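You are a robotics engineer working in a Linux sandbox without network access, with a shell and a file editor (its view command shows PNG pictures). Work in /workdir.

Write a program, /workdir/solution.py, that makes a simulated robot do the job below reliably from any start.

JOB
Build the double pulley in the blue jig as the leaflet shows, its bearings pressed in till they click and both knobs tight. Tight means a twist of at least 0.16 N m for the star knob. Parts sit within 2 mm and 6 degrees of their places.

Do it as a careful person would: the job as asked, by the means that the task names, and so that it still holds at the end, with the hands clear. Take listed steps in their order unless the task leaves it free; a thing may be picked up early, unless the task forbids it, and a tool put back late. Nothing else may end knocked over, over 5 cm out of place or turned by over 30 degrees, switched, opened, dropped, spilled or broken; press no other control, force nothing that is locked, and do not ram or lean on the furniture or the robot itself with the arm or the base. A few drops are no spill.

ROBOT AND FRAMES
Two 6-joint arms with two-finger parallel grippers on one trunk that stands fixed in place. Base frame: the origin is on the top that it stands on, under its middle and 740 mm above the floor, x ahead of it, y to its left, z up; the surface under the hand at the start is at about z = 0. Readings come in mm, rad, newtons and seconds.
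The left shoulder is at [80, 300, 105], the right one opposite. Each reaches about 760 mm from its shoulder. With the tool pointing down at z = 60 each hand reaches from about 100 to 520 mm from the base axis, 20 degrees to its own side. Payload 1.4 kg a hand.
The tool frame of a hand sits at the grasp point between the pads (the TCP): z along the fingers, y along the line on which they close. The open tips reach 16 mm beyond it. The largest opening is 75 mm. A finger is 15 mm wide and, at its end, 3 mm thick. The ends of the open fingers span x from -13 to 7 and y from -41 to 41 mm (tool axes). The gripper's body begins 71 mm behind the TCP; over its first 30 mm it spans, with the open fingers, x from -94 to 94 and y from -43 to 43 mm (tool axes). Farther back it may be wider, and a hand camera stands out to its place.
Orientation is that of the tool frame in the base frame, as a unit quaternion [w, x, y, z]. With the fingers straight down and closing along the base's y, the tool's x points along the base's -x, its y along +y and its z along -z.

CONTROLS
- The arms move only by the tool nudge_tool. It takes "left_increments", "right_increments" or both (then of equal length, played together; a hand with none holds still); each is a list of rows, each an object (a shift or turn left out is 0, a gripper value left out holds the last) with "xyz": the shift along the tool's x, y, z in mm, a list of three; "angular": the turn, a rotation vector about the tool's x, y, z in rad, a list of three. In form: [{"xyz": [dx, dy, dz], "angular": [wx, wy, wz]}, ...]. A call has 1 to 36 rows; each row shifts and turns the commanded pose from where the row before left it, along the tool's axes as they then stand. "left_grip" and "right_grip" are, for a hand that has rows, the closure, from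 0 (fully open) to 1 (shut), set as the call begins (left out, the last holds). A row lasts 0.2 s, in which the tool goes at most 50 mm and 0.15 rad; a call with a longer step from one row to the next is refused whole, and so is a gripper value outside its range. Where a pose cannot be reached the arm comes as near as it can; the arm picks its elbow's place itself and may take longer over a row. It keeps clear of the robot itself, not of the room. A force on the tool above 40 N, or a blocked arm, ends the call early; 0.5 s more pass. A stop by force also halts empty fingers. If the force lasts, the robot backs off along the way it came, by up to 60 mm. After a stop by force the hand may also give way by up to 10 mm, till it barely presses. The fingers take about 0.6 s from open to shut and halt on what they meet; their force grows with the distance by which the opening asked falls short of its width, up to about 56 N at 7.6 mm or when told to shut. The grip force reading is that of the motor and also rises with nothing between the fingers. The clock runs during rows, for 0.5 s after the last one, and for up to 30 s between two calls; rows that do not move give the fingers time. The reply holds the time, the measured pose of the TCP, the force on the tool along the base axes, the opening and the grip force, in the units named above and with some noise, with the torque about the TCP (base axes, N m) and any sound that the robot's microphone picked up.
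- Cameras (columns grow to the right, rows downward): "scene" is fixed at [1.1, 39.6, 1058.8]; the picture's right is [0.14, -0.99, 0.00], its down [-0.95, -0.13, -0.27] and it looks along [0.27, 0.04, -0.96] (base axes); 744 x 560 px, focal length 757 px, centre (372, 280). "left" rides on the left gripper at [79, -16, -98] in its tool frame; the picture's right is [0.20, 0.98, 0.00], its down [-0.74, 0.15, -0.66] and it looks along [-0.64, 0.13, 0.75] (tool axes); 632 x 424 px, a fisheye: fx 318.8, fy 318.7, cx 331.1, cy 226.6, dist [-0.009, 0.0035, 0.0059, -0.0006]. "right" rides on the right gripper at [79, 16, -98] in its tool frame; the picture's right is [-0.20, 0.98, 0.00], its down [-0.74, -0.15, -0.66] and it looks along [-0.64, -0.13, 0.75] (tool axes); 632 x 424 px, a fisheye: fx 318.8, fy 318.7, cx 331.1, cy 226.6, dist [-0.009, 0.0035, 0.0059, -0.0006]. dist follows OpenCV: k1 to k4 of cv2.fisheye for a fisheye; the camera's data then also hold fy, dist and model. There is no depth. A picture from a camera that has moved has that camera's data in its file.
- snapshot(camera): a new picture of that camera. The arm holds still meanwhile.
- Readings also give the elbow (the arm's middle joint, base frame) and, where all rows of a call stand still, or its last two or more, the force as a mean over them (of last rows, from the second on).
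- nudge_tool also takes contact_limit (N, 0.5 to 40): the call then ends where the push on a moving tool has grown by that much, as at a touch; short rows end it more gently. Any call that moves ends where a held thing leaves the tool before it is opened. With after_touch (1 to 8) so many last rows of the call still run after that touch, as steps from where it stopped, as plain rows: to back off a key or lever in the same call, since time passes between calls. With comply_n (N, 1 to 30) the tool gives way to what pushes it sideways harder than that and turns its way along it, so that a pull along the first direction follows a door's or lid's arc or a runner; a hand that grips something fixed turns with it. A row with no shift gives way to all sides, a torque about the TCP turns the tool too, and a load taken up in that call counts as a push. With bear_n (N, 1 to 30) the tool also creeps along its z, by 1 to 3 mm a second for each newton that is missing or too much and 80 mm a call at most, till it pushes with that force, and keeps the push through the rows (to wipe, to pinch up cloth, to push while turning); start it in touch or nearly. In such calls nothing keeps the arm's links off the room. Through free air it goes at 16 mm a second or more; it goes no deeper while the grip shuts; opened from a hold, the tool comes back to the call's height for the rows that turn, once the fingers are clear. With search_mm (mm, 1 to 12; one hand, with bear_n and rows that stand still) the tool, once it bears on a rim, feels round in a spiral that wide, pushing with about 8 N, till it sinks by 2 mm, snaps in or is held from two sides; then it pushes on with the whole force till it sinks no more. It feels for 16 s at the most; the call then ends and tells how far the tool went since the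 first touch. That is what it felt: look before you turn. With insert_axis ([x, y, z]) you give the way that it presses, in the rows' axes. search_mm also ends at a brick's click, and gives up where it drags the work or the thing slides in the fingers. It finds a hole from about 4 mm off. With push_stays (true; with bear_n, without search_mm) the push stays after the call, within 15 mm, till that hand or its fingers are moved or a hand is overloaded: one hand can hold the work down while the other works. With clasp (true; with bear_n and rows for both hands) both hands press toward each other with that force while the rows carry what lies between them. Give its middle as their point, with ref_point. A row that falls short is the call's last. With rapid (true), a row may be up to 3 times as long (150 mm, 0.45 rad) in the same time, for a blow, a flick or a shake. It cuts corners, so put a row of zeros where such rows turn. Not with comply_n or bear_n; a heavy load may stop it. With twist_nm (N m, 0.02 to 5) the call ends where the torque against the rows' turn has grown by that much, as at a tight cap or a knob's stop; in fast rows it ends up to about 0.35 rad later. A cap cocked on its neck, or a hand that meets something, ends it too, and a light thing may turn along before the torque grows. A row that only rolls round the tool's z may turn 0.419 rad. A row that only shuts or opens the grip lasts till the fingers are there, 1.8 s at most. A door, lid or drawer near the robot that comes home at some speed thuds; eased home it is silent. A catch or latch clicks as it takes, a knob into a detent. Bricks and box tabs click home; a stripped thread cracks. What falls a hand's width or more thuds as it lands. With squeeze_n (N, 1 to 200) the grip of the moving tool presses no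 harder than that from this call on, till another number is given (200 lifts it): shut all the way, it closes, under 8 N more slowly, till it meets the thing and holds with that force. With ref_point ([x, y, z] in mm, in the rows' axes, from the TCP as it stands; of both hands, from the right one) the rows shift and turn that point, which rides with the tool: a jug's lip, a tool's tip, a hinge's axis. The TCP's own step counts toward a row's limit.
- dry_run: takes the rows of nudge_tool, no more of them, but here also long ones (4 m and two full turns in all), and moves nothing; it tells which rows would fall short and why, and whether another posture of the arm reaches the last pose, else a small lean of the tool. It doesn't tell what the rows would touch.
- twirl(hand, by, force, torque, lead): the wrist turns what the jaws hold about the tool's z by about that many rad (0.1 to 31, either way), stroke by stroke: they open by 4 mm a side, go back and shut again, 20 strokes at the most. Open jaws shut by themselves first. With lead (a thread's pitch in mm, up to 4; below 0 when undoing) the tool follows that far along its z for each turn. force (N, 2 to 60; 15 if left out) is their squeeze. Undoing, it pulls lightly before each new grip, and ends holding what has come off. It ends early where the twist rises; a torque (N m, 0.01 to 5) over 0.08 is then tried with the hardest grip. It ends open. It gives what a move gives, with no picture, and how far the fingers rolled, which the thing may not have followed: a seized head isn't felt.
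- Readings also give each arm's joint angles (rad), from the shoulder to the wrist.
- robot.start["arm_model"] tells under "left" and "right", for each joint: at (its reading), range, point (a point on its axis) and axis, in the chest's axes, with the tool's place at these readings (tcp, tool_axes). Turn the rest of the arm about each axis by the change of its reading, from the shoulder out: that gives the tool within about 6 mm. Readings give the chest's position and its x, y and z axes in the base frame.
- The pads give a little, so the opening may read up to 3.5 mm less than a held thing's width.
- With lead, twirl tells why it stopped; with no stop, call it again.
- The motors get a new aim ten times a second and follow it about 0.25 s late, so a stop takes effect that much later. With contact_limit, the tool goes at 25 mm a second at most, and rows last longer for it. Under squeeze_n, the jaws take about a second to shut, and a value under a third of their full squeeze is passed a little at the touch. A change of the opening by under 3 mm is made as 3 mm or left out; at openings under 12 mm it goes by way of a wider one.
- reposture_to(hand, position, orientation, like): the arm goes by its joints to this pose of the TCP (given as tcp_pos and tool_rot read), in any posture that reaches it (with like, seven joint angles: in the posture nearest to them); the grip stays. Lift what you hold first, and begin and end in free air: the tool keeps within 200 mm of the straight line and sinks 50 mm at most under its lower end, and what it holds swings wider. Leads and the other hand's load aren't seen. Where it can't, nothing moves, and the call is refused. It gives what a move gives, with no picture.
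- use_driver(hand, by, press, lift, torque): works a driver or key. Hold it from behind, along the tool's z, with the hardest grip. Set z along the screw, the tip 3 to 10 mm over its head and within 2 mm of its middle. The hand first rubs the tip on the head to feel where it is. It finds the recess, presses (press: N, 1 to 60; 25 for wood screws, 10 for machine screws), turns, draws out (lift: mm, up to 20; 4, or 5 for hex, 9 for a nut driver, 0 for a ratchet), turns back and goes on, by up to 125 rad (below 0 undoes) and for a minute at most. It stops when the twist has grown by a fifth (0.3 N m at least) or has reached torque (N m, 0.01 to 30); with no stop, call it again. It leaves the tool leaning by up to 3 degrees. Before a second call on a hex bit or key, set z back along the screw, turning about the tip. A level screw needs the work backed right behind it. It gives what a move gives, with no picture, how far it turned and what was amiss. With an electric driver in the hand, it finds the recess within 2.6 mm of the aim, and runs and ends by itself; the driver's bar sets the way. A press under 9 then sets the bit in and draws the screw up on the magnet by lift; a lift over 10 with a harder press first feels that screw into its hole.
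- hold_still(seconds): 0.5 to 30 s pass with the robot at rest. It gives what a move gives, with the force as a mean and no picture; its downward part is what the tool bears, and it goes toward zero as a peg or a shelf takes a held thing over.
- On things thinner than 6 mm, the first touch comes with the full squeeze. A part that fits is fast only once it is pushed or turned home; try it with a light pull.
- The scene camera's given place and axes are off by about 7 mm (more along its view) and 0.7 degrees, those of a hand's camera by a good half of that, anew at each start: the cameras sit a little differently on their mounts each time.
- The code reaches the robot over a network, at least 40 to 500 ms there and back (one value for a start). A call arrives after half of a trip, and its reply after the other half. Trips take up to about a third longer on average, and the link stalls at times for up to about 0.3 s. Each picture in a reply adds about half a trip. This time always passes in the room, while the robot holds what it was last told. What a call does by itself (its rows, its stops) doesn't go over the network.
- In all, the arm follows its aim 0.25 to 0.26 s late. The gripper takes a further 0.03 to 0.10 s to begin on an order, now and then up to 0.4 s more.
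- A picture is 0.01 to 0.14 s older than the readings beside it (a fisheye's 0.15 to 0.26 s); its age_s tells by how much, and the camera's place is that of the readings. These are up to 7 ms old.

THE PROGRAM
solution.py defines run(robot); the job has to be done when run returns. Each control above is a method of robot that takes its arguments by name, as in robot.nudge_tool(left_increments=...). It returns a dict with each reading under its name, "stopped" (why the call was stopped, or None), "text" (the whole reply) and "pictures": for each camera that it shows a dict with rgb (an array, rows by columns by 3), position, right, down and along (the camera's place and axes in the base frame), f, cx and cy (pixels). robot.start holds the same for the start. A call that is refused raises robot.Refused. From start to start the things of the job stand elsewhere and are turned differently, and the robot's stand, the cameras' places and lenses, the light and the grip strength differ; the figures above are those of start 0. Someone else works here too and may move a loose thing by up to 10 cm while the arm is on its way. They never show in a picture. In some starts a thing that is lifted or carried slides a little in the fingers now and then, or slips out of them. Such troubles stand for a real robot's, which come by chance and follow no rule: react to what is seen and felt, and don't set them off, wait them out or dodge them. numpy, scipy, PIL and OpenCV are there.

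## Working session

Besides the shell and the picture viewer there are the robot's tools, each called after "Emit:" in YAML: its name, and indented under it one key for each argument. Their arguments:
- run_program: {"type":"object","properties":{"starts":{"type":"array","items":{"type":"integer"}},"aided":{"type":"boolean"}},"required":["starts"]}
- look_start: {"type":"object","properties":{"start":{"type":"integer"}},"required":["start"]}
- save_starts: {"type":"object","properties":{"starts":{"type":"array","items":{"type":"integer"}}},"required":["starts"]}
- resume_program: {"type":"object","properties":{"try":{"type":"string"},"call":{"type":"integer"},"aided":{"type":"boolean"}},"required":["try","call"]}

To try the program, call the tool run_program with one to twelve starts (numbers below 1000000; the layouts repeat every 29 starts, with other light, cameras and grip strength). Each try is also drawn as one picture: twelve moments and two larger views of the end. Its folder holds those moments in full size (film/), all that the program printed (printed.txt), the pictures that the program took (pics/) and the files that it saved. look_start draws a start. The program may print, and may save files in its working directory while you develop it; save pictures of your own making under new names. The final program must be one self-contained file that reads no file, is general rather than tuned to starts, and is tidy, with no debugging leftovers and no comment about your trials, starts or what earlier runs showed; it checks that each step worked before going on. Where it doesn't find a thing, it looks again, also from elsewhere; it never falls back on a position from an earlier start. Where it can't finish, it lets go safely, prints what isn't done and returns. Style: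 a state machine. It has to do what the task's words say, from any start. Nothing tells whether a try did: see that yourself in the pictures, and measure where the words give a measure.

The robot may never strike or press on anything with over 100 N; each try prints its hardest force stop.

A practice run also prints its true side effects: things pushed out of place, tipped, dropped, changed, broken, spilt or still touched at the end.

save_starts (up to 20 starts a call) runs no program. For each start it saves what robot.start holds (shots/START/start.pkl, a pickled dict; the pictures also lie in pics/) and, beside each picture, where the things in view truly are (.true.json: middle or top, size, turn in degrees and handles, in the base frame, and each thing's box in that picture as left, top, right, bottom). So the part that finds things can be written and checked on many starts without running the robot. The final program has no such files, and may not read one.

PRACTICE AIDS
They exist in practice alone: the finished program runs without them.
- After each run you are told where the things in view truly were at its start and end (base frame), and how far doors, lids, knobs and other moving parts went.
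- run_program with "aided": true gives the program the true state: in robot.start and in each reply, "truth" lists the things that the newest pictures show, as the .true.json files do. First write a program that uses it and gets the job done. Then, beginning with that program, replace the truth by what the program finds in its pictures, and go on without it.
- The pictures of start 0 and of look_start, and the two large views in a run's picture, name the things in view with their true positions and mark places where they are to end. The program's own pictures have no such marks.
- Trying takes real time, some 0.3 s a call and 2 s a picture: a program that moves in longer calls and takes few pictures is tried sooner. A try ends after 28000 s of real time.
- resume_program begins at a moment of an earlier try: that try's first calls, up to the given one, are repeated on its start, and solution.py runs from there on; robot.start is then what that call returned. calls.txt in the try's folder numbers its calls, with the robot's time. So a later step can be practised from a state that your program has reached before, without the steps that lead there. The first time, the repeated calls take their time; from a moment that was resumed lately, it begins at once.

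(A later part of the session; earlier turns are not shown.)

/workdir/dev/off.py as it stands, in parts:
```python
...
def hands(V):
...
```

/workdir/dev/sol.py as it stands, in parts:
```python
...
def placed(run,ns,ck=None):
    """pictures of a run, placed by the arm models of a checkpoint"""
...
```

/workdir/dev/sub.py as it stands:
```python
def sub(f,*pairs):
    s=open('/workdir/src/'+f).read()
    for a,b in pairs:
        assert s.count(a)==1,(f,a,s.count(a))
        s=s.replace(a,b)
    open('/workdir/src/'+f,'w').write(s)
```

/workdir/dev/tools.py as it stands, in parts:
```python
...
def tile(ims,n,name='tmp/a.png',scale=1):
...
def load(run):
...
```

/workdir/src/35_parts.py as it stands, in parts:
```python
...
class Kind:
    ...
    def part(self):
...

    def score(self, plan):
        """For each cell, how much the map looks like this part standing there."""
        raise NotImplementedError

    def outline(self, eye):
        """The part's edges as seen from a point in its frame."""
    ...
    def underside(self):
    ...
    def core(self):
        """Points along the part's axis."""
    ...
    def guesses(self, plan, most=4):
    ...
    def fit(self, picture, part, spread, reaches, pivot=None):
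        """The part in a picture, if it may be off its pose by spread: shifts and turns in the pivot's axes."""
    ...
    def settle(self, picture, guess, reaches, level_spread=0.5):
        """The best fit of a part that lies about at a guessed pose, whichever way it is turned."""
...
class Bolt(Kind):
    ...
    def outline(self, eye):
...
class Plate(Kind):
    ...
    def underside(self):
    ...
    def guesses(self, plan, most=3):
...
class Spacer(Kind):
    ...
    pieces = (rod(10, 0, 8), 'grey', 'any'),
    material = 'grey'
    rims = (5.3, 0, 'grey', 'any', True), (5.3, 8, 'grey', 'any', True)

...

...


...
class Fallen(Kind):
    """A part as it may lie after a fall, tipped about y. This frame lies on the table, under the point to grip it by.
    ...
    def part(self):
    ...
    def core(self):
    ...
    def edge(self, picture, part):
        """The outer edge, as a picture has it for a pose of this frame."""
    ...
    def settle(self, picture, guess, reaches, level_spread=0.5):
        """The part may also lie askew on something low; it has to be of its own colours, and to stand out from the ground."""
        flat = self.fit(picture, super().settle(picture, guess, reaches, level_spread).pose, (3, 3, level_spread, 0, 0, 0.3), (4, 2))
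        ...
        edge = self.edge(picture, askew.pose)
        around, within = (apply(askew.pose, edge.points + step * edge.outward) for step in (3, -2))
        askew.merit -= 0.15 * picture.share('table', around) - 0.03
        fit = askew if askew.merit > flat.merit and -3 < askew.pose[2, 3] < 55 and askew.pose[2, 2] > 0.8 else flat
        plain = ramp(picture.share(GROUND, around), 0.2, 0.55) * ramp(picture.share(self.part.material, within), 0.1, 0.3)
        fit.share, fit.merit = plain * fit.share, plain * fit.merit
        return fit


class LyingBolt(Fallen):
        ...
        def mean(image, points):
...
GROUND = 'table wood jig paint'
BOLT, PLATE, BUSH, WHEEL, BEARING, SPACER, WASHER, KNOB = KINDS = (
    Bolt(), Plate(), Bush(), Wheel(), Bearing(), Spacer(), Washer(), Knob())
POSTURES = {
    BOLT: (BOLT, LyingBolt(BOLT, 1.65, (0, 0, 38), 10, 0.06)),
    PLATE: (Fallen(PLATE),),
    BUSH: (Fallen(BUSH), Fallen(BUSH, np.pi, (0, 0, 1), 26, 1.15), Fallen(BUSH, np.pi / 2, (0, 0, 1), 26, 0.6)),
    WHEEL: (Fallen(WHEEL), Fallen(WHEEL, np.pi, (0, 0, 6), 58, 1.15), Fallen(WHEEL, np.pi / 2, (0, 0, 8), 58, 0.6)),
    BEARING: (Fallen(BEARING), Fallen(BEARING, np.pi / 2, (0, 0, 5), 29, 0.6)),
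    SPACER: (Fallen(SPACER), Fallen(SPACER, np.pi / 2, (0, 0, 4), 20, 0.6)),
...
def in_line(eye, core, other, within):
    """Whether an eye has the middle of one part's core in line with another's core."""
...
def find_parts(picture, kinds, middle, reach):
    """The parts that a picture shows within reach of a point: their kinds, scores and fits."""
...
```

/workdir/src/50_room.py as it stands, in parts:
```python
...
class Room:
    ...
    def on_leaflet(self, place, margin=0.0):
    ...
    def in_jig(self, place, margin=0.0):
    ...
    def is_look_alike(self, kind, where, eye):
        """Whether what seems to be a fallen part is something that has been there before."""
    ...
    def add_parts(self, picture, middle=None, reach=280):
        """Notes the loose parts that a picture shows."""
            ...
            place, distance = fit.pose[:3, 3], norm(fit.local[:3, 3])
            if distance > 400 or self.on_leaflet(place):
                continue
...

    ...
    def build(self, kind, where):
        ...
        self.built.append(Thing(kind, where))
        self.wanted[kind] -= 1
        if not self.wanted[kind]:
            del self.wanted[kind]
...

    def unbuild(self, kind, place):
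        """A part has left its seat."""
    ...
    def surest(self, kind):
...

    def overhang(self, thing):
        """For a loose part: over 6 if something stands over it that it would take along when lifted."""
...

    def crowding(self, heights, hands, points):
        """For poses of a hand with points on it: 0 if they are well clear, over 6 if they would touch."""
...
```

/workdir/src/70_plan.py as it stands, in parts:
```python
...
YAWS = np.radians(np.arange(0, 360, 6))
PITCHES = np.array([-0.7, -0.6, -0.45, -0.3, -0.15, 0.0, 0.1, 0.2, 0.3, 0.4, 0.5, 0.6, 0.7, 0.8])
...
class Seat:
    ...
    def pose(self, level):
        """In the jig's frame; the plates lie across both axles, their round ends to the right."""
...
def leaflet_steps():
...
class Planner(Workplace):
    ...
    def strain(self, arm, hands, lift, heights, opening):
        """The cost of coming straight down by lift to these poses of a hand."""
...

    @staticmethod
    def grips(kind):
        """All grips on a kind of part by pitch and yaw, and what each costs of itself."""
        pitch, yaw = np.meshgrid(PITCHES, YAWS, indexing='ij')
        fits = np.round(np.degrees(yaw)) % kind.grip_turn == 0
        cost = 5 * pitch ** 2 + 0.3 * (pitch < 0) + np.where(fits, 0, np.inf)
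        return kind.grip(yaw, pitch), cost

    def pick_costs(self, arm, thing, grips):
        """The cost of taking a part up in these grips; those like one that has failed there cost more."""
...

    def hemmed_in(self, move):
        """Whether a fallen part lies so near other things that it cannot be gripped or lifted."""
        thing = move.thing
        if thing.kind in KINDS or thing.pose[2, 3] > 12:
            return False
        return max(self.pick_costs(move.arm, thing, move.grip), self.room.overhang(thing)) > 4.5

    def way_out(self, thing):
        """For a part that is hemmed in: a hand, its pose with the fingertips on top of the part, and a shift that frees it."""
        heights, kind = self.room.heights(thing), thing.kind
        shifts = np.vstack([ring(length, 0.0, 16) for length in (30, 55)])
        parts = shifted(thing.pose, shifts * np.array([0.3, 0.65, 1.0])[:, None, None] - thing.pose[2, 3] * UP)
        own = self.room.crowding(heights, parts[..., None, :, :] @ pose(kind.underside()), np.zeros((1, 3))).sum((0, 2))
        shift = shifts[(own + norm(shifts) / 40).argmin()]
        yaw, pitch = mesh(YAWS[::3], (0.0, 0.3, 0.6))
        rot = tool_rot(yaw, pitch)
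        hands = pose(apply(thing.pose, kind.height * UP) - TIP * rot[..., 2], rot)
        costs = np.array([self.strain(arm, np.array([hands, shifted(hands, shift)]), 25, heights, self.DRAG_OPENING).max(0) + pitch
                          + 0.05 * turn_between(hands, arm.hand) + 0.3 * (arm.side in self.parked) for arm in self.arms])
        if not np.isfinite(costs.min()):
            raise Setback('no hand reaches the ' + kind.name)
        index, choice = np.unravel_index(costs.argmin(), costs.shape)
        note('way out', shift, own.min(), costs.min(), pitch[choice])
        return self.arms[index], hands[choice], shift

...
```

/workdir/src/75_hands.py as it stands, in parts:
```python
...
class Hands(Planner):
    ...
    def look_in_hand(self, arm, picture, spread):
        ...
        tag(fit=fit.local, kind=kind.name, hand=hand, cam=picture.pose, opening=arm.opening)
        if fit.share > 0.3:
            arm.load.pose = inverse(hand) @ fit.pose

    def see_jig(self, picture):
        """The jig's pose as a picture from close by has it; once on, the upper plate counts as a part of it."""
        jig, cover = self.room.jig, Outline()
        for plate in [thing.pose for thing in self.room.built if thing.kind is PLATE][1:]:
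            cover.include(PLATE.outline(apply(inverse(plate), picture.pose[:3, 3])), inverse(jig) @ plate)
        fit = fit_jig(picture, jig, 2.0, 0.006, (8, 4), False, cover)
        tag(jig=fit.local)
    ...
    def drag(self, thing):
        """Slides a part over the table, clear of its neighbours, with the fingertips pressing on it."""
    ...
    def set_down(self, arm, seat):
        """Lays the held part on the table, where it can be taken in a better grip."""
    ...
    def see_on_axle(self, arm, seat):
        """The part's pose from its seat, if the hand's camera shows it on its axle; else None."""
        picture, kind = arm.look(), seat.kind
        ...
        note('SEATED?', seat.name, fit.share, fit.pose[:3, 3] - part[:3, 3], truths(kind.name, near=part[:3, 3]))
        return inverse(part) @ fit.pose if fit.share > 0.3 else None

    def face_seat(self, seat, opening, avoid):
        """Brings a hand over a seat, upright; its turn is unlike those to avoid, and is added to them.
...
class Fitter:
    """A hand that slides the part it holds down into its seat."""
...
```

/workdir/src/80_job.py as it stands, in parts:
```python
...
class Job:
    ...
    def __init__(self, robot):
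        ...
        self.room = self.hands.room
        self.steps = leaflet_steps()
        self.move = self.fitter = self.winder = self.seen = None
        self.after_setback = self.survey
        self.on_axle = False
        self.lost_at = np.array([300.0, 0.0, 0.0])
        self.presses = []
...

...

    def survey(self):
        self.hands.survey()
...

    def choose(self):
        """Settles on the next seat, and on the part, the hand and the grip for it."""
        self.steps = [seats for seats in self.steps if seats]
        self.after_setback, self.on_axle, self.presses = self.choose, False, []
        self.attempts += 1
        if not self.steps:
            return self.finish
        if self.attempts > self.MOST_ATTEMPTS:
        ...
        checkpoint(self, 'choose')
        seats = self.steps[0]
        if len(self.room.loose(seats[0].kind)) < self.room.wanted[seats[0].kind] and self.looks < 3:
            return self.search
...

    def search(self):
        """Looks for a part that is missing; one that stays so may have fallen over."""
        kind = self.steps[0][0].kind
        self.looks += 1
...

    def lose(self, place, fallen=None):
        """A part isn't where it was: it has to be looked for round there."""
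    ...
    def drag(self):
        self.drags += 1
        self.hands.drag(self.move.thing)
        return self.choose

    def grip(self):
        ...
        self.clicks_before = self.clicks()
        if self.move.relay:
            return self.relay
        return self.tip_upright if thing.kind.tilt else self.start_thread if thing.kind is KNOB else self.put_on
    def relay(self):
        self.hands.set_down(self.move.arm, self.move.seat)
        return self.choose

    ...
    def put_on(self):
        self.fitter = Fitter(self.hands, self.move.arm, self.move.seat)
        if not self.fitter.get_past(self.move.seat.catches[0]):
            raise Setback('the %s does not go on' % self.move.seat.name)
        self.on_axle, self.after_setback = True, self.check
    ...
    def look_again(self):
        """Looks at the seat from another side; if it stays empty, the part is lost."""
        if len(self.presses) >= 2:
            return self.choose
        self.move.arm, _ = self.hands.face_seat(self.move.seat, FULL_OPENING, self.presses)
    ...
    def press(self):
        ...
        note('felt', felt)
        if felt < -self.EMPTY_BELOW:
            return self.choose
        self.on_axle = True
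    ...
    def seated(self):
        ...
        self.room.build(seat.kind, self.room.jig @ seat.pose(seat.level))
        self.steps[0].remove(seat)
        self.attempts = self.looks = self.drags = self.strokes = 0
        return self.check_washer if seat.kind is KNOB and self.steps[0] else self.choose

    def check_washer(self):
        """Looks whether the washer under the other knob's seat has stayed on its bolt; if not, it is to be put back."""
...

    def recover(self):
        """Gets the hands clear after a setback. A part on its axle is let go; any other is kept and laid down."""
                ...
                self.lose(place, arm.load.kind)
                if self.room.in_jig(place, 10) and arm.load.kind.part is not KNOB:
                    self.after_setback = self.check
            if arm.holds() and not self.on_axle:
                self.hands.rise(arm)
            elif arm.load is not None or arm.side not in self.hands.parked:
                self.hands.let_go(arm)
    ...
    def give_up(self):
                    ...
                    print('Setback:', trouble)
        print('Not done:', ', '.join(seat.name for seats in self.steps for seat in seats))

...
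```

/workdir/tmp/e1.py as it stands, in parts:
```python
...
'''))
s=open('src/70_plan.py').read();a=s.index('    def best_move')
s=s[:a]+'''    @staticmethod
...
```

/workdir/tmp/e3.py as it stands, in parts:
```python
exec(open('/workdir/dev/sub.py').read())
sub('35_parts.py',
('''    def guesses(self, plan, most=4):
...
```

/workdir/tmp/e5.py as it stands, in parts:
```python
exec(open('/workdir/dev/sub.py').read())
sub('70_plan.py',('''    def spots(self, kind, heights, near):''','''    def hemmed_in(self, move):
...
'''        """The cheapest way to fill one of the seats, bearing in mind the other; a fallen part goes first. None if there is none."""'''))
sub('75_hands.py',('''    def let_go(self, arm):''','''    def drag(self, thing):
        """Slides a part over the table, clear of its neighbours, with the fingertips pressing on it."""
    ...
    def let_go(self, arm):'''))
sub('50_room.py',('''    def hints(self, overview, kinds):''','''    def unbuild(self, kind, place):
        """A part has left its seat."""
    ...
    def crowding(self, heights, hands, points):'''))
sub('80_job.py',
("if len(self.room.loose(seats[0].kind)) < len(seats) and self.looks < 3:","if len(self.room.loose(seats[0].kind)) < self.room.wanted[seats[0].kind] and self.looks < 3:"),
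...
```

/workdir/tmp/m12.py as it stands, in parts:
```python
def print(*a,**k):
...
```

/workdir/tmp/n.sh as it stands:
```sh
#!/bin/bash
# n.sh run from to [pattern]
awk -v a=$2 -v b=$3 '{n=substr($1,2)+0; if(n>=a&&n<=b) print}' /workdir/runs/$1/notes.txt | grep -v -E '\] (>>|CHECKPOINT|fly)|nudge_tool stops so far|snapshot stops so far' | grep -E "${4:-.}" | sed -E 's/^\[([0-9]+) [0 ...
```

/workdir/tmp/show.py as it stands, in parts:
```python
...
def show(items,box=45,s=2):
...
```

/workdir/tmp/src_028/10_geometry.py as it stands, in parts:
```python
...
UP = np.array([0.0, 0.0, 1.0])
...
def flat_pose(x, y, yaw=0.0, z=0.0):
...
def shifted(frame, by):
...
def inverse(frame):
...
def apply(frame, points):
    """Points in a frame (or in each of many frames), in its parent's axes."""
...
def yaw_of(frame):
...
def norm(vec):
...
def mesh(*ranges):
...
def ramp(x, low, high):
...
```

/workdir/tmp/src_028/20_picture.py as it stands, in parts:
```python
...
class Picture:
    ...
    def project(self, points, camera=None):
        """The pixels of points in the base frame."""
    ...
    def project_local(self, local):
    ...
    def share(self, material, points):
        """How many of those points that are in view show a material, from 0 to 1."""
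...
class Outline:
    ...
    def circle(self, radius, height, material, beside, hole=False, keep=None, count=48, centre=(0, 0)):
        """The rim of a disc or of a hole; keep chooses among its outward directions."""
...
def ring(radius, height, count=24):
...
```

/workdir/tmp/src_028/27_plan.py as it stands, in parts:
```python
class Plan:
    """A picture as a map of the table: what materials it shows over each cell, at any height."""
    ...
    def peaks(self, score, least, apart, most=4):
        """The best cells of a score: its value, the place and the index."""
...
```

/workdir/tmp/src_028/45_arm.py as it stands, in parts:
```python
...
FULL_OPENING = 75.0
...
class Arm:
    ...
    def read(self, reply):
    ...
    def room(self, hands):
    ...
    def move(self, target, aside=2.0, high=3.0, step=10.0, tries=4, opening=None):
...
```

View /workdir/tmp/a.png

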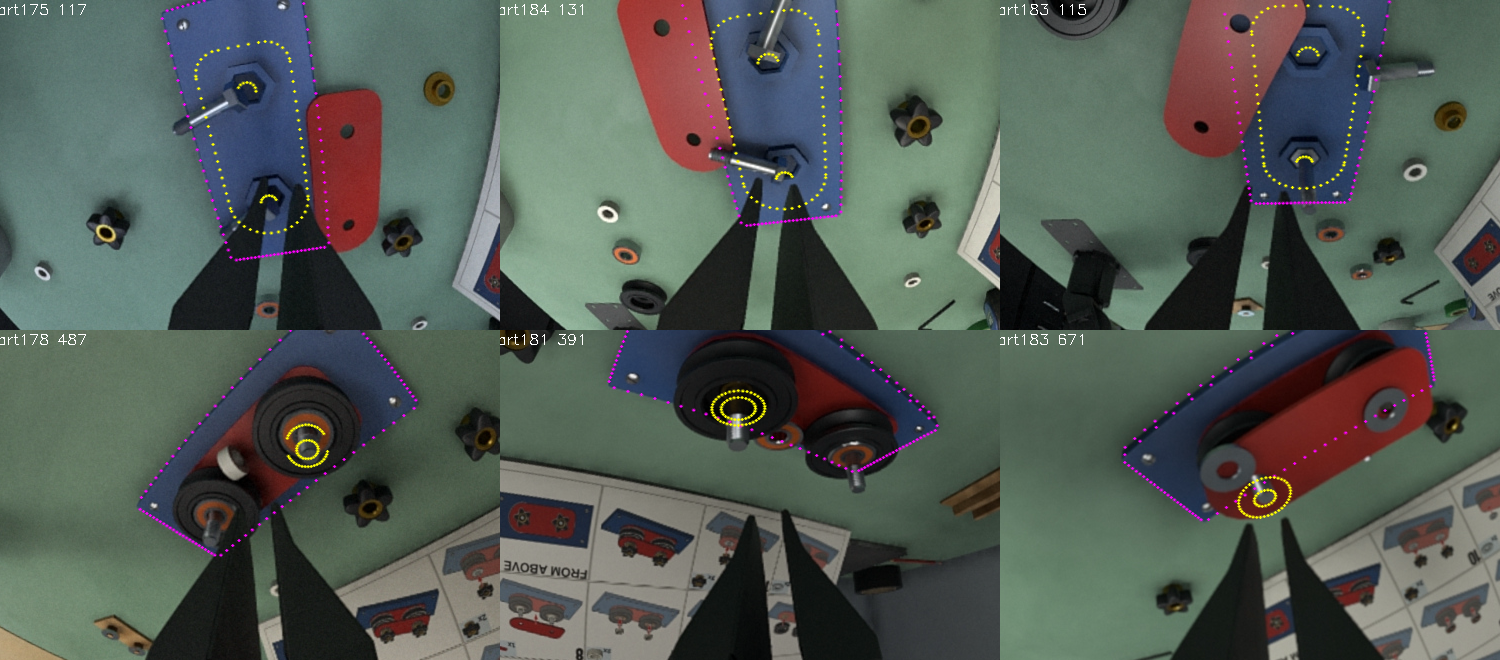

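```bash
cd /workdir && cat > tmp/t14.py <<'E'
exec(open('/workdir/tmp/show.py').read())
import sys
def note(*a): pass
def after(r,n,k=1): return [e['n'] for e in load(r) if e['n']>n and e['name']=='snapshot' and 'scene' not in e['reply']['pictures']][:k]
CASES=[('175',114,BOLT,4),('184',128,BOLT,4),('183',112,BOLT,4),('178',484,SPACER,9),('181',388,BEARING,9),('183',668,WASHER,3)]
for r,n,kind,k in [CASES[int(i)] for i in sys.argv[1]]:
    r='033_start'+r;job,ps=placed(r,after(r,n,k));room=job.room
    T={e['n']:e for e in load(r)}[n]['reply']['truth'];J=np.array([327.5,round((room.jig[1,3]-25)/50)*50+24.8,0])
    print(r,[(np.round(np.array(t['centre'])-J),round(t['tilt'])) for t in T if t['name']==kind.name and norm(t['centre']-J)<200])
    for p in ps:
        eye=p.pose[:3,3]
        print('  ',p.n,(eye-room.jig[:3,3]).round(),[(round(k.tilt,1),round(s,2),(apply(f.pose,k.core()).mean(0)-room.jig[:3,3]).round().tolist(),round(float(f.share),2),'X'*bool(room.is_look_alike(k,f.pose,eye))) for k,s,f in find_parts(p,POSTURES[kind],room.jig[:3,3],130)])
E
python3 tmp/t14.py 01234
```

```text
033_start175 [(array([-20., -54.,  19.]), 101), (array([-26.,  31.,  18.]), 102)]
   117 [ 14.  80. 209.] [(1.6, 0.8, [-33.0, 28.0, 12.0], 0.71, '')]
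   119 [  6.  79. 206.] [(1.6, 0.83, [-23.0, -60.0, 13.0], 0.89, ''), (1.6, 0.86, [-32.0, 29.0, 13.0], 0.85, '')]
   121 [-82.   7. 204.] [(1.6, 0.89, [-30.0, 30.0, 15.0], 0.94, ''), (1.6, 0.82, [-19.0, -55.0, 15.0], 0.92, '')]
   124 [ -2. -94. 264.] [(1.6, 0.81, [-22.0, -55.0, 15.0], 0.98, ''), (1.6, 0.81, [-27.0, 31.0, 15.0], 0.97, '')]
033_start184 [(array([-24., -28.,  20.]), 94), (array([ 8., 64., 19.]), 100)]
   131 [  4.  92. 196.] [(1.6, 0.77, [-24.0, -31.0, 15.0], 0.83, '')]
   133 [  8.  79. 200.] [(1.6, 0.85, [-24.0, -31.0, 16.0], 0.85, '')]
   135 [-79.   7. 203.] [(1.6, 0.85, [12.0, 66.0, 15.0], 0.92, ''), (1.6, 0.82, [-21.0, -31.0, 19.0], 0.92, '')]
   138 [ 39.  79. 255.] [(1.6, 0.35, [-25.0, 13.0, 24.0], 0.68, ''), (1.6, 0.75, [-18.0, -36.0, 16.0], 0.62, '')]
033_start183 [(array([  0., -40.,  36.]), 0), (array([54., 29., 12.]), 108)]
   115 [-13. 117. 173.] [(1.6, 0.74, [56.0, 29.0, 7.0], 0.85, '')]
   118 [-68.  44. 198.] [(1.6, 0.58, [12.0, -54.0, 15.0], 0.65, 'X')]
   120 [-41. -70. 199.] [(1.6, 0.75, [58.0, 30.0, 7.0], 0.79, '')]
   123 [-153.   68.  245.] []
033_start178 [(array([-14.,  -5.,  29.]), 90), (array([118., -98.,   4.]), 0)]
   487 [-61.  84. 193.] [(1.6, 0.58, [93.0, 115.0, 10.0], 0.61, 'X')]
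   491 [-75.  -0. 188.] [(1.6, 0.53, [-14.0, -5.0, 28.0], 1.0, ''), (0.0, 0.71, [114.0, -98.0, 4.0], 0.9, '')]
   505 [-31. 145. 264.] [(0.0, 0.63, [116.0, -97.0, 4.0], 0.79, ''), (1.6, 0.63, [68.0, 25.0, 18.0], 0.64, '')]
   508 [-104.   29.  260.] [(1.6, 0.59, [85.0, 16.0, 10.0], 0.82, ''), (1.6, 0.58, [92.0, 114.0, 10.0], 0.67, 'X'), (1.6, 0.55, [70.0, 39.0, 23.0], 0.7, 'X')]
   511 [-85.  13. 262.] [(0.0, 0.48, [115.0, -98.0, 4.0], 0.94, '')]
   514 [  66. -156.  195.] [(0.0, 0.59, [116.0, -99.0, 4.0], 0.76, '')]
   516 [  64. -159.  135.] [(0.0, 0.56, [116.0, -99.0, 4.0], 0.78, ''), (1.6, 0.56, [71.0, 35.0, 10.0], 0.7, 'X'), (1.6, 0.53, [74.0, 122.0, 14.0], 0.7, 'X')]
   522 [  69. -156.  110.] [(0.0, 0.47, [115.0, -100.0, 4.0], 0.66, '')]
   526 [ 47.  -3. 192.] []
033_start181 [(array([ 0., 40., 34.]), 0), (array([20., -1., 24.]), 0)]
   391 [-102.  -93.  142.] [(0.0, 0.28, [60.0, 102.0, 6.0], 0.64, 'X'), (1.6, 0.41, [118.0, -109.0, 15.0], 0.7, '')]
   394 [ -37. -110.  200.] []
   396 [-73.  -6. 198.] [(0.0, 0.29, [32.0, -1.0, 3.0], 0.62, '')]
   398 [-35. -46. 209.] []
   401 [-75.  33. 250.] [(1.6, 0.42, [-21.0, -30.0, 33.0], 0.68, '')]
   404 [-132. -156.  255.] []
   407 [-55.  71. 250.] [(1.6, 0.39, [-36.0, -1.0, 25.0], 0.87, '')]
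   410 [-31.  13. 234.] [(1.6, 0.36, [-34.0, 9.0, 45.0], 0.89, '')]
   413 [-129.    7.  184.] [(1.6, 0.35, [25.0, -3.0, 25.0], 0.72, ''), (1.6, 0.47, [123.0, -126.0, 13.0], 0.75, '')]
```

```bash
cd /workdir && grep -n "class Colours" -A48 src/20_picture.py | cut -d- -f2- | cut -c1-160; grep -n "def share" -A6 src/20_picture.py; cat > tmp/t15.py <<'E'
exec(open('/workdir/tmp/show.py').read())
def note(*a): pass
ims=[]
for r,ns,kind in (('178',(491,505,508),SPACER),('181',(391,396,401,407,410,413),BEARING)):
    job,ps=placed('033_start'+r,ns);room=job.room
    for p in ps:
        for k,s,f in find_parts(p,POSTURES[kind],room.jig[:3,3],130):
            if room.is_look_alike(k,f.pose,p.pose[:3,3]) or (kind is SPACER and not k.tilt): continue
            o=cv2.resize(p.raw,None,fx=2,fy=2,interpolation=cv2.INTER_CUBIC);px=p.project_local(apply(f.local,k.outline(inverse(f.local)[:3,3]).points));c=(px.mean(0)*2).astype(int)
            for u in px: cv2.circle(o,tuple(int(a) for a in ((u+.5)*2-.5)*16),10,(255,255,0),-1,cv2.LINE_AA,4)
            o=cv2.copyMakeBorder(o,70,70,70,70,0)[c[1]:c[1]+140,c[0]:c[0]+140].copy();e=k.edge(p,f.pose)
            cv2.putText(o,'%d %.2f'%(p.n,p.share(kind.material,apply(f.pose,e.points-2*e.outward))),(3,14),0,.5,(255,255,255));ims.append(o)
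tile(ims,6)
E
python3 tmp/t15.py
```

```text
5:class Colours:
    """How much each of some white-balanced pixels looks like each material, from 0 to 1."""

    def __init__(self, rgb):
        lifted = rgb + 0.06
        self.value = rgb.mean(-1) / 0.89
        self.red = np.log(lifted[..., 0] / lifted[..., 1])
        self.blue = np.log(lifted[..., 2] / lifted[..., 1])

    def __getitem__(self, names):
        return np.max([getattr(self, 'is_' + name)() for name in names.split()], 0)

    def is_any(self):
        return np.ones_like(self.value)

    def is_table(self):
        green = -(self.red + self.blue) / 2
        return (ramp(green, 0.07, 0.12) * ramp(-self.red, 0.02, 0.09) * ramp(-self.blue, -0.03, 0.03)
                * ramp(-green, -0.45, -0.35) * ramp(self.value, 0.25, 0.38))

    def is_jig(self):
        return ramp(self.blue, 0.12, 0.22) * ramp(self.blue - self.red, 0.3, 0.45)

    def is_paint(self):
        return ramp(self.red, 0.35, 0.55) * ramp(self.blue + 0.2 * self.red, -0.15, 0.0)

    def is_seal(self):
        return (ramp(self.red, 0.22, 0.4) * ramp(-self.blue - 0.25 * self.red, 0.0, 0.12)
                * ramp(self.blue + 1.3 * self.red, -0.1, 0.1))

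    def is_brass(self):
        return ramp(-self.blue - 1.3 * np.maximum(self.red, 0.1), 0.12, 0.3) * ramp(self.red, -0.08, 0.04)

    def is_glare(self):
        return ramp(self.value, 1.45, 1.7) * ramp(self.red, -0.15, -0.08)

    def is_wood(self):
        return ramp(self.red, 0.06, 0.14) * ramp(-self.blue, 0.1, 0.2) * ramp(-self.red, -0.6, -0.5)

    def is_grey(self):
        green = -(self.red + self.blue) / 2
        return (ramp(-green, -0.11, -0.05) * ramp(-self.red, -0.2, -0.12) * ramp(self.blue, -0.2, -0.12)
                * ramp(self.red - self.blue, -0.42, -0.3))

    def is_black(self):
        return np.maximum(self.is_grey() * ramp(-self.value, -0.85, -0.65),
                          ramp(-self.value, -0.3, -0.2) * ramp(self.blue, -0.4, -0.25) * ramp(-self.red, -0.4, -0.25))

    def is_white(self):
123:    def share(self, material, points):
124-        """How many of those points that are in view show a material, from 0 to 1."""
125-        pixels = self.project(points)
126-        shown = self.sample(self.open_view(), pixels)
127-        return Colours(self.sample(self.rgb(0.8), pixels))[material] @ shown / max(shown.sum(), 0.4 * len(shown))
128-
129-    def open_view(self):
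```

View /workdir/tmp/a.png

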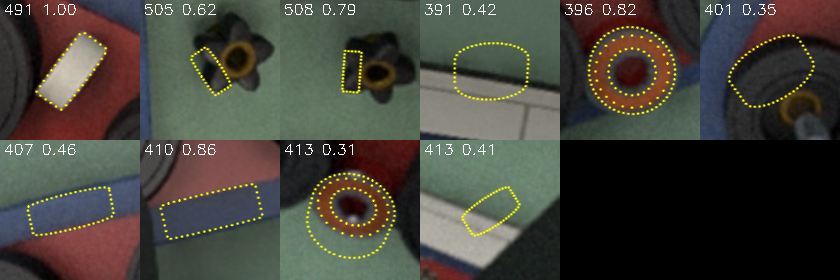

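```bash
cd /workdir && sed -n 53,66p src/20_picture.py; cat runs/02[456]*/notes.txt | grep -h DROP | grep -E "bearing|spacer|wheel" | grep -oE "DROP [a-z ]+|t[0-9]+>" | tr '\n' ' ' | sed 's/DROP/\n/g' | sort | uniq -c; W=110 tmp/n.sh 033_start178 484 640 'DO|SETB|felt' | head -20;  W=110 tmp/n.sh 033_start181 388 640 'DO|SETB|felt' | head -12
```

```text
    def is_white(self):
        return self.is_grey() * ramp(self.value, 0.75, 1.0)

    def is_steel(self):
        return self.is_grey() * ramp(self.value, 0.3, 0.42)


class Picture:
    """A camera's picture, white-balanced on the green table, with the camera's pose."""

    def __init__(self, data):
        self.focal = np.array([data['f'], data.get('fy', data['f'])])
        self.centre = np.array([data['cx'], data['cy']])
        self.dist = data.get('dist') if data.get('model') == 'fisheye' else None
      1 
      2  ball bearing  t0> t0> 
      1  ball bearing  t0> t46> 
      1  ball bearing  t0> t90> 
      3  pulley wheel  t0> t0> 
      1  pulley wheel  t0> t176> 
      3  spacer  t0> t0> 
      2  spacer  t0> t180> 
      1  spacer  t180> t180> 
484 SETBACK the spacer slipped out of the right hand 
502 felt -8.0
511 DO spacer on the left right 0.4 False [445.2 -83.5 ] 0.0 pitch 0.0
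388 SETBACK the ball bearing slipped out of the right hand 
396 DO ball bearing on the right left 20.5 False [338.2 99.9] 1.5 pitch 0.1
407 DO ball bearing on the right right 4.1 False [279.5 115.3] 1.5 pitch 0.6
410 DO ball bearing on the right left 2.5 False [280.5 116.9] 1.5 pitch 0.2
413 DO ball bearing on the right right 12.2 False [344.5 116.2 ] 0.0 pitch 0.4
449 DO ball bearing on the right left 3.2 False [506.1 378.3] 1.5 pitch 0.3
```

```bash
cd /workdir && cat > tmp/e6.py <<'E'
exec(open('/workdir/dev/sub.py').read())
s=open('src/70_plan.py').read()
a=s.index('    def hemmed_in');b=s.index('        yaw, pitch = mesh(YAWS[::3]')
s=s[:a]+'''    def hemmed_in(self, move):
        """Whether a fallen part lies against, or under, other things so that it cannot be gripped and lifted."""
        thing = move.thing
        if thing.kind in KINDS or thing.pose[2, 3] > 12:
            return False
        leans = thing.kind.tip_level < 0 and abs((thing.pose @ move.grip)[2, 1]) > 0.12
        return leans or max(self.pick_costs(move.arm, thing, move.grip), self.room.overhang(thing)) > 4.5

    def freeing_shift(self, thing, heights):
        """The shift over the table after which a part can best be gripped."""
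        kind, shifts = thing.kind, np.vstack([ring(length, 0.0, 16) for length in (25, 50, 80)])
        parts = shifted(flat_pose(*thing.pose[:2, 3], yaw_of(thing.pose)), shifts * np.linspace(0.25, 1, 4)[:, None, None])
        rubs = self.room.crowding(heights, parts[..., None, :, :] @ pose(kind.underside()), np.zeros((1, 3)))
        grips, own = (table[np.isin(PITCHES, (0, 0.4)), ::6] for table in self.grips(kind))
        picks = [own + self.strain(arm, parts[-1, :, None, None] @ grips, 30, heights, kind.gape) for arm in self.arms]
        new_rubs = np.maximum(rubs - np.minimum.accumulate(rubs), 0).max((0, 2))
        return shifts[(np.min(picks, (0, 2, 3)) + new_rubs + rubs[-1].max(-1) / 2 + rubs.mean((0, 2)) + norm(shifts) / 50).argmin()]

    def way_out(self, thing):
        """For a part that is hemmed in: a hand, its pose with the fingertips on top of the part, and a shift that frees it."""
        heights, kind = self.room.heights(thing), thing.kind
        shift = self.freeing_shift(thing, heights)
'''+s[b:]
s=s.replace("note('way out', shift, own.min(), costs.min()","note('way out', shift, costs.min()")
open('src/70_plan.py','w').write(s)
sub('35_parts.py',("""    material = 'grey'
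""","""    material = 'steel'
"""),
("""        fit.share, fit.merit = plain""","""        plain *= ramp(-picture.share('jig' if self.part in (WHEEL, KNOB) else 'jig black', within), -0.8, -0.45)
        fit.share, fit.merit = plain"""))
sub('50_room.py',('''        self.wanted[kind] -= 1
''','''        self.things = [thing for thing in self.things if thing.kind.part is not kind or norm(thing.middle - where[:2, 3]) > 15]
        self.wanted[kind] -= 1
'''),
("if distance > 400 or self.on_leaflet(place):","if distance > 400 or self.on_leaflet(place, 0 if kind in KINDS else 8):"),
('''    def overhang(self, thing):''','''    def covered(self, place):
        """Whether a loose part may hide a place."""
        return any(norm(thing.middle - place[:2]) < thing.kind.radius + 10 for kind in self.wanted for thing in self.surest(kind))

    def overhang(self, thing):'''))
sub('75_hands.py',('''        return inverse(part) @ fit.pose if fit.share > 0.3 else None
''','''        if fit.share > 0.3:
            return inverse(part) @ fit.pose
        self.room.add_parts(picture, self.room.jig[:3, 3], 140)

    def finds_seated(self, seat):
        """Looks from up to three sides whether a part is in its seat."""
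        sides = []
        return any(self.see_on_axle(self.face_seat(seat, FULL_OPENING, sides)[0], seat) is not None for _ in range(3))
'''),
('''"""The part's pose from its seat, if the hand's camera shows it on its axle; else None."""''','''"""The part's pose from its seat, if the hand's camera shows it on its axle; else None, and what lies about is noted."""'''))
s=open('src/80_job.py').read()
a=s.index('    def check_washer');b=s.index('    def recover')
s=s[:a]+'''    def inspect(self):
        """After a jolt, looks whether the top part on each axle is still there; one that isn't is to be put back."""
        self.after_setback, self.hidden = self.inspect, False
        tops = {axle: seat for seat in self.filled for axle in seat.axles}
        missing = [seat for seat in dict.fromkeys(tops.values()) if seat.kind is not KNOB and not self.hands.finds_seated(seat)]
        places = [(self.room.jig @ seat.pose(seat.level))[:3, 3] for seat in missing]
        self.hidden = any(self.room.covered(place) for place in places)
        if self.hidden or not missing:
            return self.choose
        for seat, place in zip(missing, places):
            self.filled.remove(seat)
            self.room.unbuild(seat.kind, place)
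            self.lose(place, seat.kind)
        return self.inspect

'''+s[b:]
open('src/80_job.py','w').write(s)
sub('80_job.py',
("        self.steps = leaflet_steps()\n","        self.steps, self.filled = leaflet_steps(), []\n"),
("        self.on_axle = False\n        self.lost_at","        self.on_axle = self.hidden = False\n        self.lost_at"),
('''    def survey(self):''','''    def open_seats(self):
        """The seats of the leaflet's first step that isn't done."""
        steps = ([seat for seat in seats if seat not in self.filled] for seats in self.steps)
        return next(filter(None, steps), [])

    def survey(self):'''),
('''        self.steps = [seats for seats in self.steps if seats]
''','''        seats = self.open_seats()
'''),
("        if not self.steps:\n","        if not seats:\n"),
("        seats = self.steps[0]\n",""),
("kind = self.steps[0][0].kind","kind = self.open_seats()[0].kind"),
('''        self.hands.drag(self.move.thing)
        return self.choose''','''        self.hands.drag(self.move.thing)
        return self.inspect if self.hidden else self.choose'''),
('''        if self.move.relay:
''','''        if self.move.relay or self.hidden:
'''),
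('''        self.hands.set_down(self.move.arm, self.move.seat)
        return self.choose''','''        self.hands.set_down(self.move.arm, self.move.seat)
        return self.inspect if self.hidden else self.after_setback'''),
('''        if len(self.presses) >= 2:
            return self.choose''','''        if len(self.presses) >= 2:
            return self.inspect'''),
('''        if felt < -self.EMPTY_BELOW:
            return self.choose''','''        if felt < -self.EMPTY_BELOW:
            return self.inspect'''),
("        self.steps[0].remove(seat)\n","        self.filled.append(seat)\n"),
("return self.check_washer if seat.kind is KNOB and self.steps[0] else self.choose","return self.inspect if seat.kind is KNOB else self.choose"),
('''                if self.room.in_jig(place, 10) and arm.load.kind.part is not KNOB:
                    self.after_setback = self.check
''','''                if self.room.in_jig(place, 10) and arm.load.kind.part is not KNOB:
                    self.after_setback = self.check
                elif self.room.in_jig(place, 90) and not self.on_axle:
                    self.after_setback = self.inspect
'''),
("for seats in self.steps for seat in seats))","for seats in self.steps for seat in seats if seat not in self.filled))"),
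('''        self.fitter = Fitter(self.hands, self.move.arm, self.move.seat)
''','''        self.fitter = Fitter(self.hands, self.move.arm, self.move.seat)
        self.after_setback = self.inspect
'''))
E
python3 tmp/e6.py && python3 tmp/t14.py 345 | cut -c1-200
```

```text
033_start178 [(array([-14.,  -5.,  29.]), 90), (array([118., -98.,   4.]), 0)]
   487 [-61.  84. 193.] []
   491 [-75.  -0. 188.] [(1.6, 0.55, [-14.0, -5.0, 28.0], 1.0, ''), (0.0, 0.71, [114.0, -98.0, 4.0], 0.9, '')]
   505 [-31. 145. 264.] [(0.0, 0.63, [116.0, -97.0, 4.0], 0.79, '')]
   508 [-104.   29.  260.] [(1.6, 0.45, [-14.0, -6.0, 28.0], 1.0, '')]
   511 [-85.  13. 262.] [(0.0, 0.29, [115.0, -98.0, 4.0], 0.94, '')]
   514 [  66. -156.  195.] [(0.0, 0.59, [116.0, -99.0, 4.0], 0.76, '')]
   516 [  64. -159.  135.] [(0.0, 0.56, [116.0, -99.0, 4.0], 0.78, '')]
   522 [  69. -156.  110.] [(0.0, 0.45, [115.0, -100.0, 4.0], 0.66, '')]
   526 [ 47.  -3. 192.] [(1.6, 0.43, [-19.0, -6.0, 20.0], 0.97, ''), (1.6, 0.47, [31.0, 1.0, 12.0], 0.85, '')]
033_start181 [(array([ 0., 40., 34.]), 0), (array([20., -1., 24.]), 0)]
   391 [-102.  -93.  142.] [(1.6, 0.41, [118.0, -109.0, 15.0], 0.7, '')]
   394 [ -37. -110.  200.] []
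   396 [-73.  -6. 198.] [(0.0, 0.29, [32.0, -1.0, 3.0], 0.62, '')]
   398 [-35. -46. 209.] []
   401 [-75.  33. 250.] []
   404 [-132. -156.  255.] []
   407 [-55.  71. 250.] [(1.6, 0.39, [-36.0, -1.0, 25.0], 0.87, '')]
   410 [-31.  13. 234.] [(1.6, 0.36, [-34.0, 9.0, 45.0], 0.89, '')]
   413 [-129.    7.  184.] [(1.6, 0.35, [25.0, -3.0, 25.0], 0.72, ''), (1.6, 0.47, [123.0, -126.0, 13.0], 0.75, '')]
033_start183 [(array([-20., -47.,  51.]), 0)]
   671 [-115.  -12.  169.] [(0.0, 0.41, [2.0, 39.0, 47.0], 0.68, 'X')]
   673 [-69.   1. 198.] [(0.0, 0.33, [-21.0, -46.0, 51.0], 0.99, ''), (0.0, 0.44, [0.0, 37.0, 51.0], 0.76, 'X')]
   675 [ -43. -107.  196.] [(0.0, 0.32, [-21.0, -46.0, 51.0], 0.66, '')]
```

```bash
cd /workdir && cat > tmp/t16.py <<'E'
exec(open('/workdir/tmp/show.py').read())
def note(*a): pass
job,ps=placed('033_start181',(391,394,396,398,401,407,410,413));room=job.room;ims=[]
for p in ps:
    k=POSTURES[BEARING][0];true=room.jig[:3,3]+[20,-1,19.4];eye=p.pose[:3,3]
    plan=Plan(p,room.jig[:2,3]-130,room.jig[:2,3]+130,2.0)
    g=[(s,G) for s,G in k.guesses(plan,8) if in_line(eye,apply(G,k.core()),true[None]+5*UP,16)]
    out=[]
    for s,G in g+[(0,pose(true))]:
        f=k.settle(p,G,(10,5,2));e=k.edge(p,f.pose)
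        out.append((round(s,2),(f.pose[:3,3]-true).round().tolist(),round(float(f.share),2),round(float(f.good.mean()),2),round(float(p.share(GROUND,apply(f.pose,e.points+3*e.outward))),2)))
    print(p.n,out)
    c=p.project(true[None])[0].astype(int);ims.append(cv2.resize(cv2.copyMakeBorder(p.raw,50,50,50,50,0)[c[1]:c[1]+100,c[0]:c[0]+100],None,fx=1.5,fy=1.5))
tile(ims,8)
E
python3 tmp/t16.py
```

```text
391 [(0.27, [24.0, 22.0, -20.0], 0.22, 0.27, 0.56), (0, [-1.0, -1.0, -1.0], 0.55, 0.65, 0.5)]
394 [(0.28, [-1.0, -1.0, -2.0], 0.55, 0.69, 0.48), (0, [-1.0, -2.0, -0.0], 0.55, 0.69, 0.5)]
396 [(0.29, [13.0, 0.0, -21.0], 0.62, 0.62, 0.73), (0, [-1.0, -1.0, -0.0], 0.76, 0.76, 0.62)]
398 [(0, [4.0, 6.0, -17.0], 0.67, 0.74, 0.52)]
401 [(0, [7.0, -6.0, -18.0], 0.74, 0.74, 0.55)]
407 [(0, [7.0, -11.0, -19.0], 0.67, 0.74, 0.52)]
410 [(0, [1.0, -4.0, -5.0], 0.5, 1.0, 0.39)]
413 [(0.33, [11.0, -3.0, -14.0], 0.62, 0.62, 0.66), (0, [-2.0, -2.0, -0.0], 0.74, 0.74, 0.64)]
```

View /workdir/tmp/a.png

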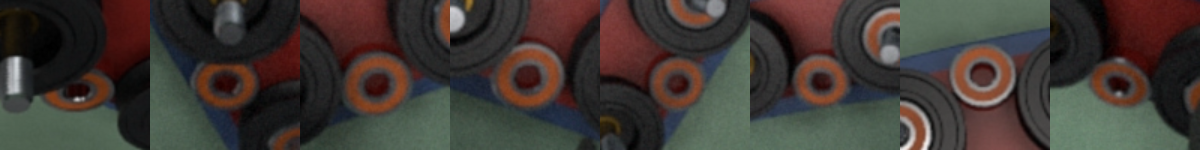

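```bash
cd /workdir && cat > tmp/e7.py <<'E'
exec(open('/workdir/dev/sub.py').read())
sub('35_parts.py',
('''        """The part may also lie askew on something low; it has to be of its own colours, and to stand out from the ground."""''','''        """The part may also lie askew, or on top of something."""'''),
('''        around, within = (apply(askew.pose, edge.points + step * edge.outward) for step in (3, -2))
        askew.merit -= 0.15 * picture.share('table', around) - 0.03
''','''        askew.merit -= 0.15 * picture.share('table', apply(askew.pose, edge.points + 3 * edge.outward)) - 0.03
'''),
('''        plain = ramp(picture.share(GROUND, around), 0.2, 0.55) * ramp(picture.share(self.part.material, within), 0.1, 0.3)
        plain *= ramp(-picture.share('jig' if self.part in (WHEEL, KNOB) else 'jig black', within), -0.8, -0.45)
        fit.share, fit.merit = plain * fit.share, plain * fit.merit
        return fit
''','''        plain = self.stands_out(picture, askew.pose)
        fit.share, fit.merit = plain * fit.share, plain * fit.merit
        return fit

    def stands_out(self, picture, part):
        """From 0 to 1: whether a picture has the part's own colours within its edge, and ground around it."""
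        edge = self.edge(picture, part)
        around, within = (apply(part, edge.points + step * edge.outward) for step in (3, -2))
        return (ramp(picture.share(GROUND, around), 0.2, 0.55) * ramp(picture.share(self.part.material, within), 0.1, 0.3)
                * ramp(-picture.share('jig', within), -0.8, -0.45))


class FallenBearing(Fallen):
    """It is told by its seals."""

    def guesses(self, plan, most=4):
        if self.tilt:
            return super().guesses(plan, most)
        return [(score, flat_pose(*place)) for score, place, _ in plan.peaks(BEARING.seal_score(plan), self.least_score, 20, most)]

    def outline(self, eye):
        return super().outline(eye) if self.tilt else BEARING.outline(eye)

    def stands_out(self, picture, part):
        level = BEARING.height * (apply(inverse(part @ self.lie), picture.pose[:3, 3])[2] > 0)
        seal, bore = (picture.share('seal', apply(part @ self.lie, ring(radius, level, 24))) for radius in (10.1, 5))
        return ramp(seal - bore, 0.1, 0.3)
'''),
('''    def score(self, plan):
        return (plan.ring('seal', 10, 8.5, 12) * (1 - plan.ring('seal', 10, 0, 6)) * (1 - plan.ring('seal wood', 10, 15, 19))
                * ramp(plan.ring('table', 5, 21, 26, 0.6), 0.1, 0.6))
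''','''    @staticmethod
    def seal_score(plan):
        return plan.ring('seal', 10, 8.5, 12) * (1 - plan.ring('seal', 10, 0, 6)) * (1 - plan.ring('seal wood', 10, 15, 19))

    def score(self, plan):
        return self.seal_score(plan) * ramp(plan.ring('table', 5, 21, 26, 0.6), 0.1, 0.6)
'''),
("(Fallen(BEARING), Fallen(BEARING, np.pi / 2,","(FallenBearing(BEARING), FallenBearing(BEARING, np.pi / 2,"))
E
python3 tmp/e7.py; python3 tmp/t14.py 4 | cut -c1-200; grep -H "DROP ball" runs/02[456]*/notes.txt | cut -c1-170
```

```text
033_start181 [(array([ 0., 40., 34.]), 0), (array([20., -1., 24.]), 0)]
   391 [-102.  -93.  142.] [(0.0, 0.56, [1.0, 39.0, 33.0], 0.87, 'X'), (0.0, 0.65, [21.0, -0.0, 22.0], 0.69, '')]
   394 [ -37. -110.  200.] [(0.0, 0.91, [18.0, -5.0, 27.0], 0.94, ''), (0.0, 0.7, [3.0, 39.0, 33.0], 0.84, 'X')]
   396 [-73.  -6. 198.] [(0.0, 0.93, [18.0, -2.0, 26.0], 1.0, ''), (0.0, 0.72, [1.0, 40.0, 35.0], 0.84, 'X')]
   398 [-35. -46. 209.] [(0.0, 0.95, [18.0, -2.0, 23.0], 1.0, ''), (0.0, 0.66, [1.0, 39.0, 36.0], 0.82, 'X')]
   401 [-75.  33. 250.] [(0.0, 0.93, [16.0, -2.0, 30.0], 0.93, ''), (0.0, 0.73, [3.0, 40.0, 35.0], 0.79, 'X')]
   404 [-132. -156.  255.] [(0.0, 0.7, [5.0, 44.0, 29.0], 0.76, 'X')]
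   407 [-55.  71. 250.] [(0.0, 0.96, [19.0, -2.0, 24.0], 0.91, ''), (0.0, 0.65, [4.0, 40.0, 31.0], 0.79, 'X')]
   410 [-31.  13. 234.] [(0.0, 0.87, [18.0, -4.0, 24.0], 1.0, ''), (0.0, 0.63, [2.0, 39.0, 33.0], 0.93, 'X')]
   413 [-129.    7.  184.] [(0.0, 0.5, [3.0, 40.0, 31.0], 0.93, 'X'), (0.0, 0.92, [18.0, -3.0, 24.0], 0.97, '')]
runs/025_start121/notes.txt:[414 549s 662] DROP ball bearing [316.88  88.3   90.07] <317,-6 z0-10 y140 t0> <286,88 z73-110 y-76 t46>
runs/026_start116/notes.txt:[489 830s 941] DROP ball bearing [ 390.14 -148.24   91.62] <257,-6 z0-10 y-35 t0> <465,-113 z0-10 y87 t0>
runs/026_start122/notes.txt:[489 758s 861] DROP ball bearing [ 331.24 -430.78   85.78] <397,-412 z0-10 y62 t0> <323,-436 z0-10 y21 t0>
runs/026_start129/notes.txt:[447 679s 804] DROP ball bearing [414.09 -87.81  86.83] <416,-360 z0-10 y-175 t0> <435,-80 z-4-34 y121 t90>
```

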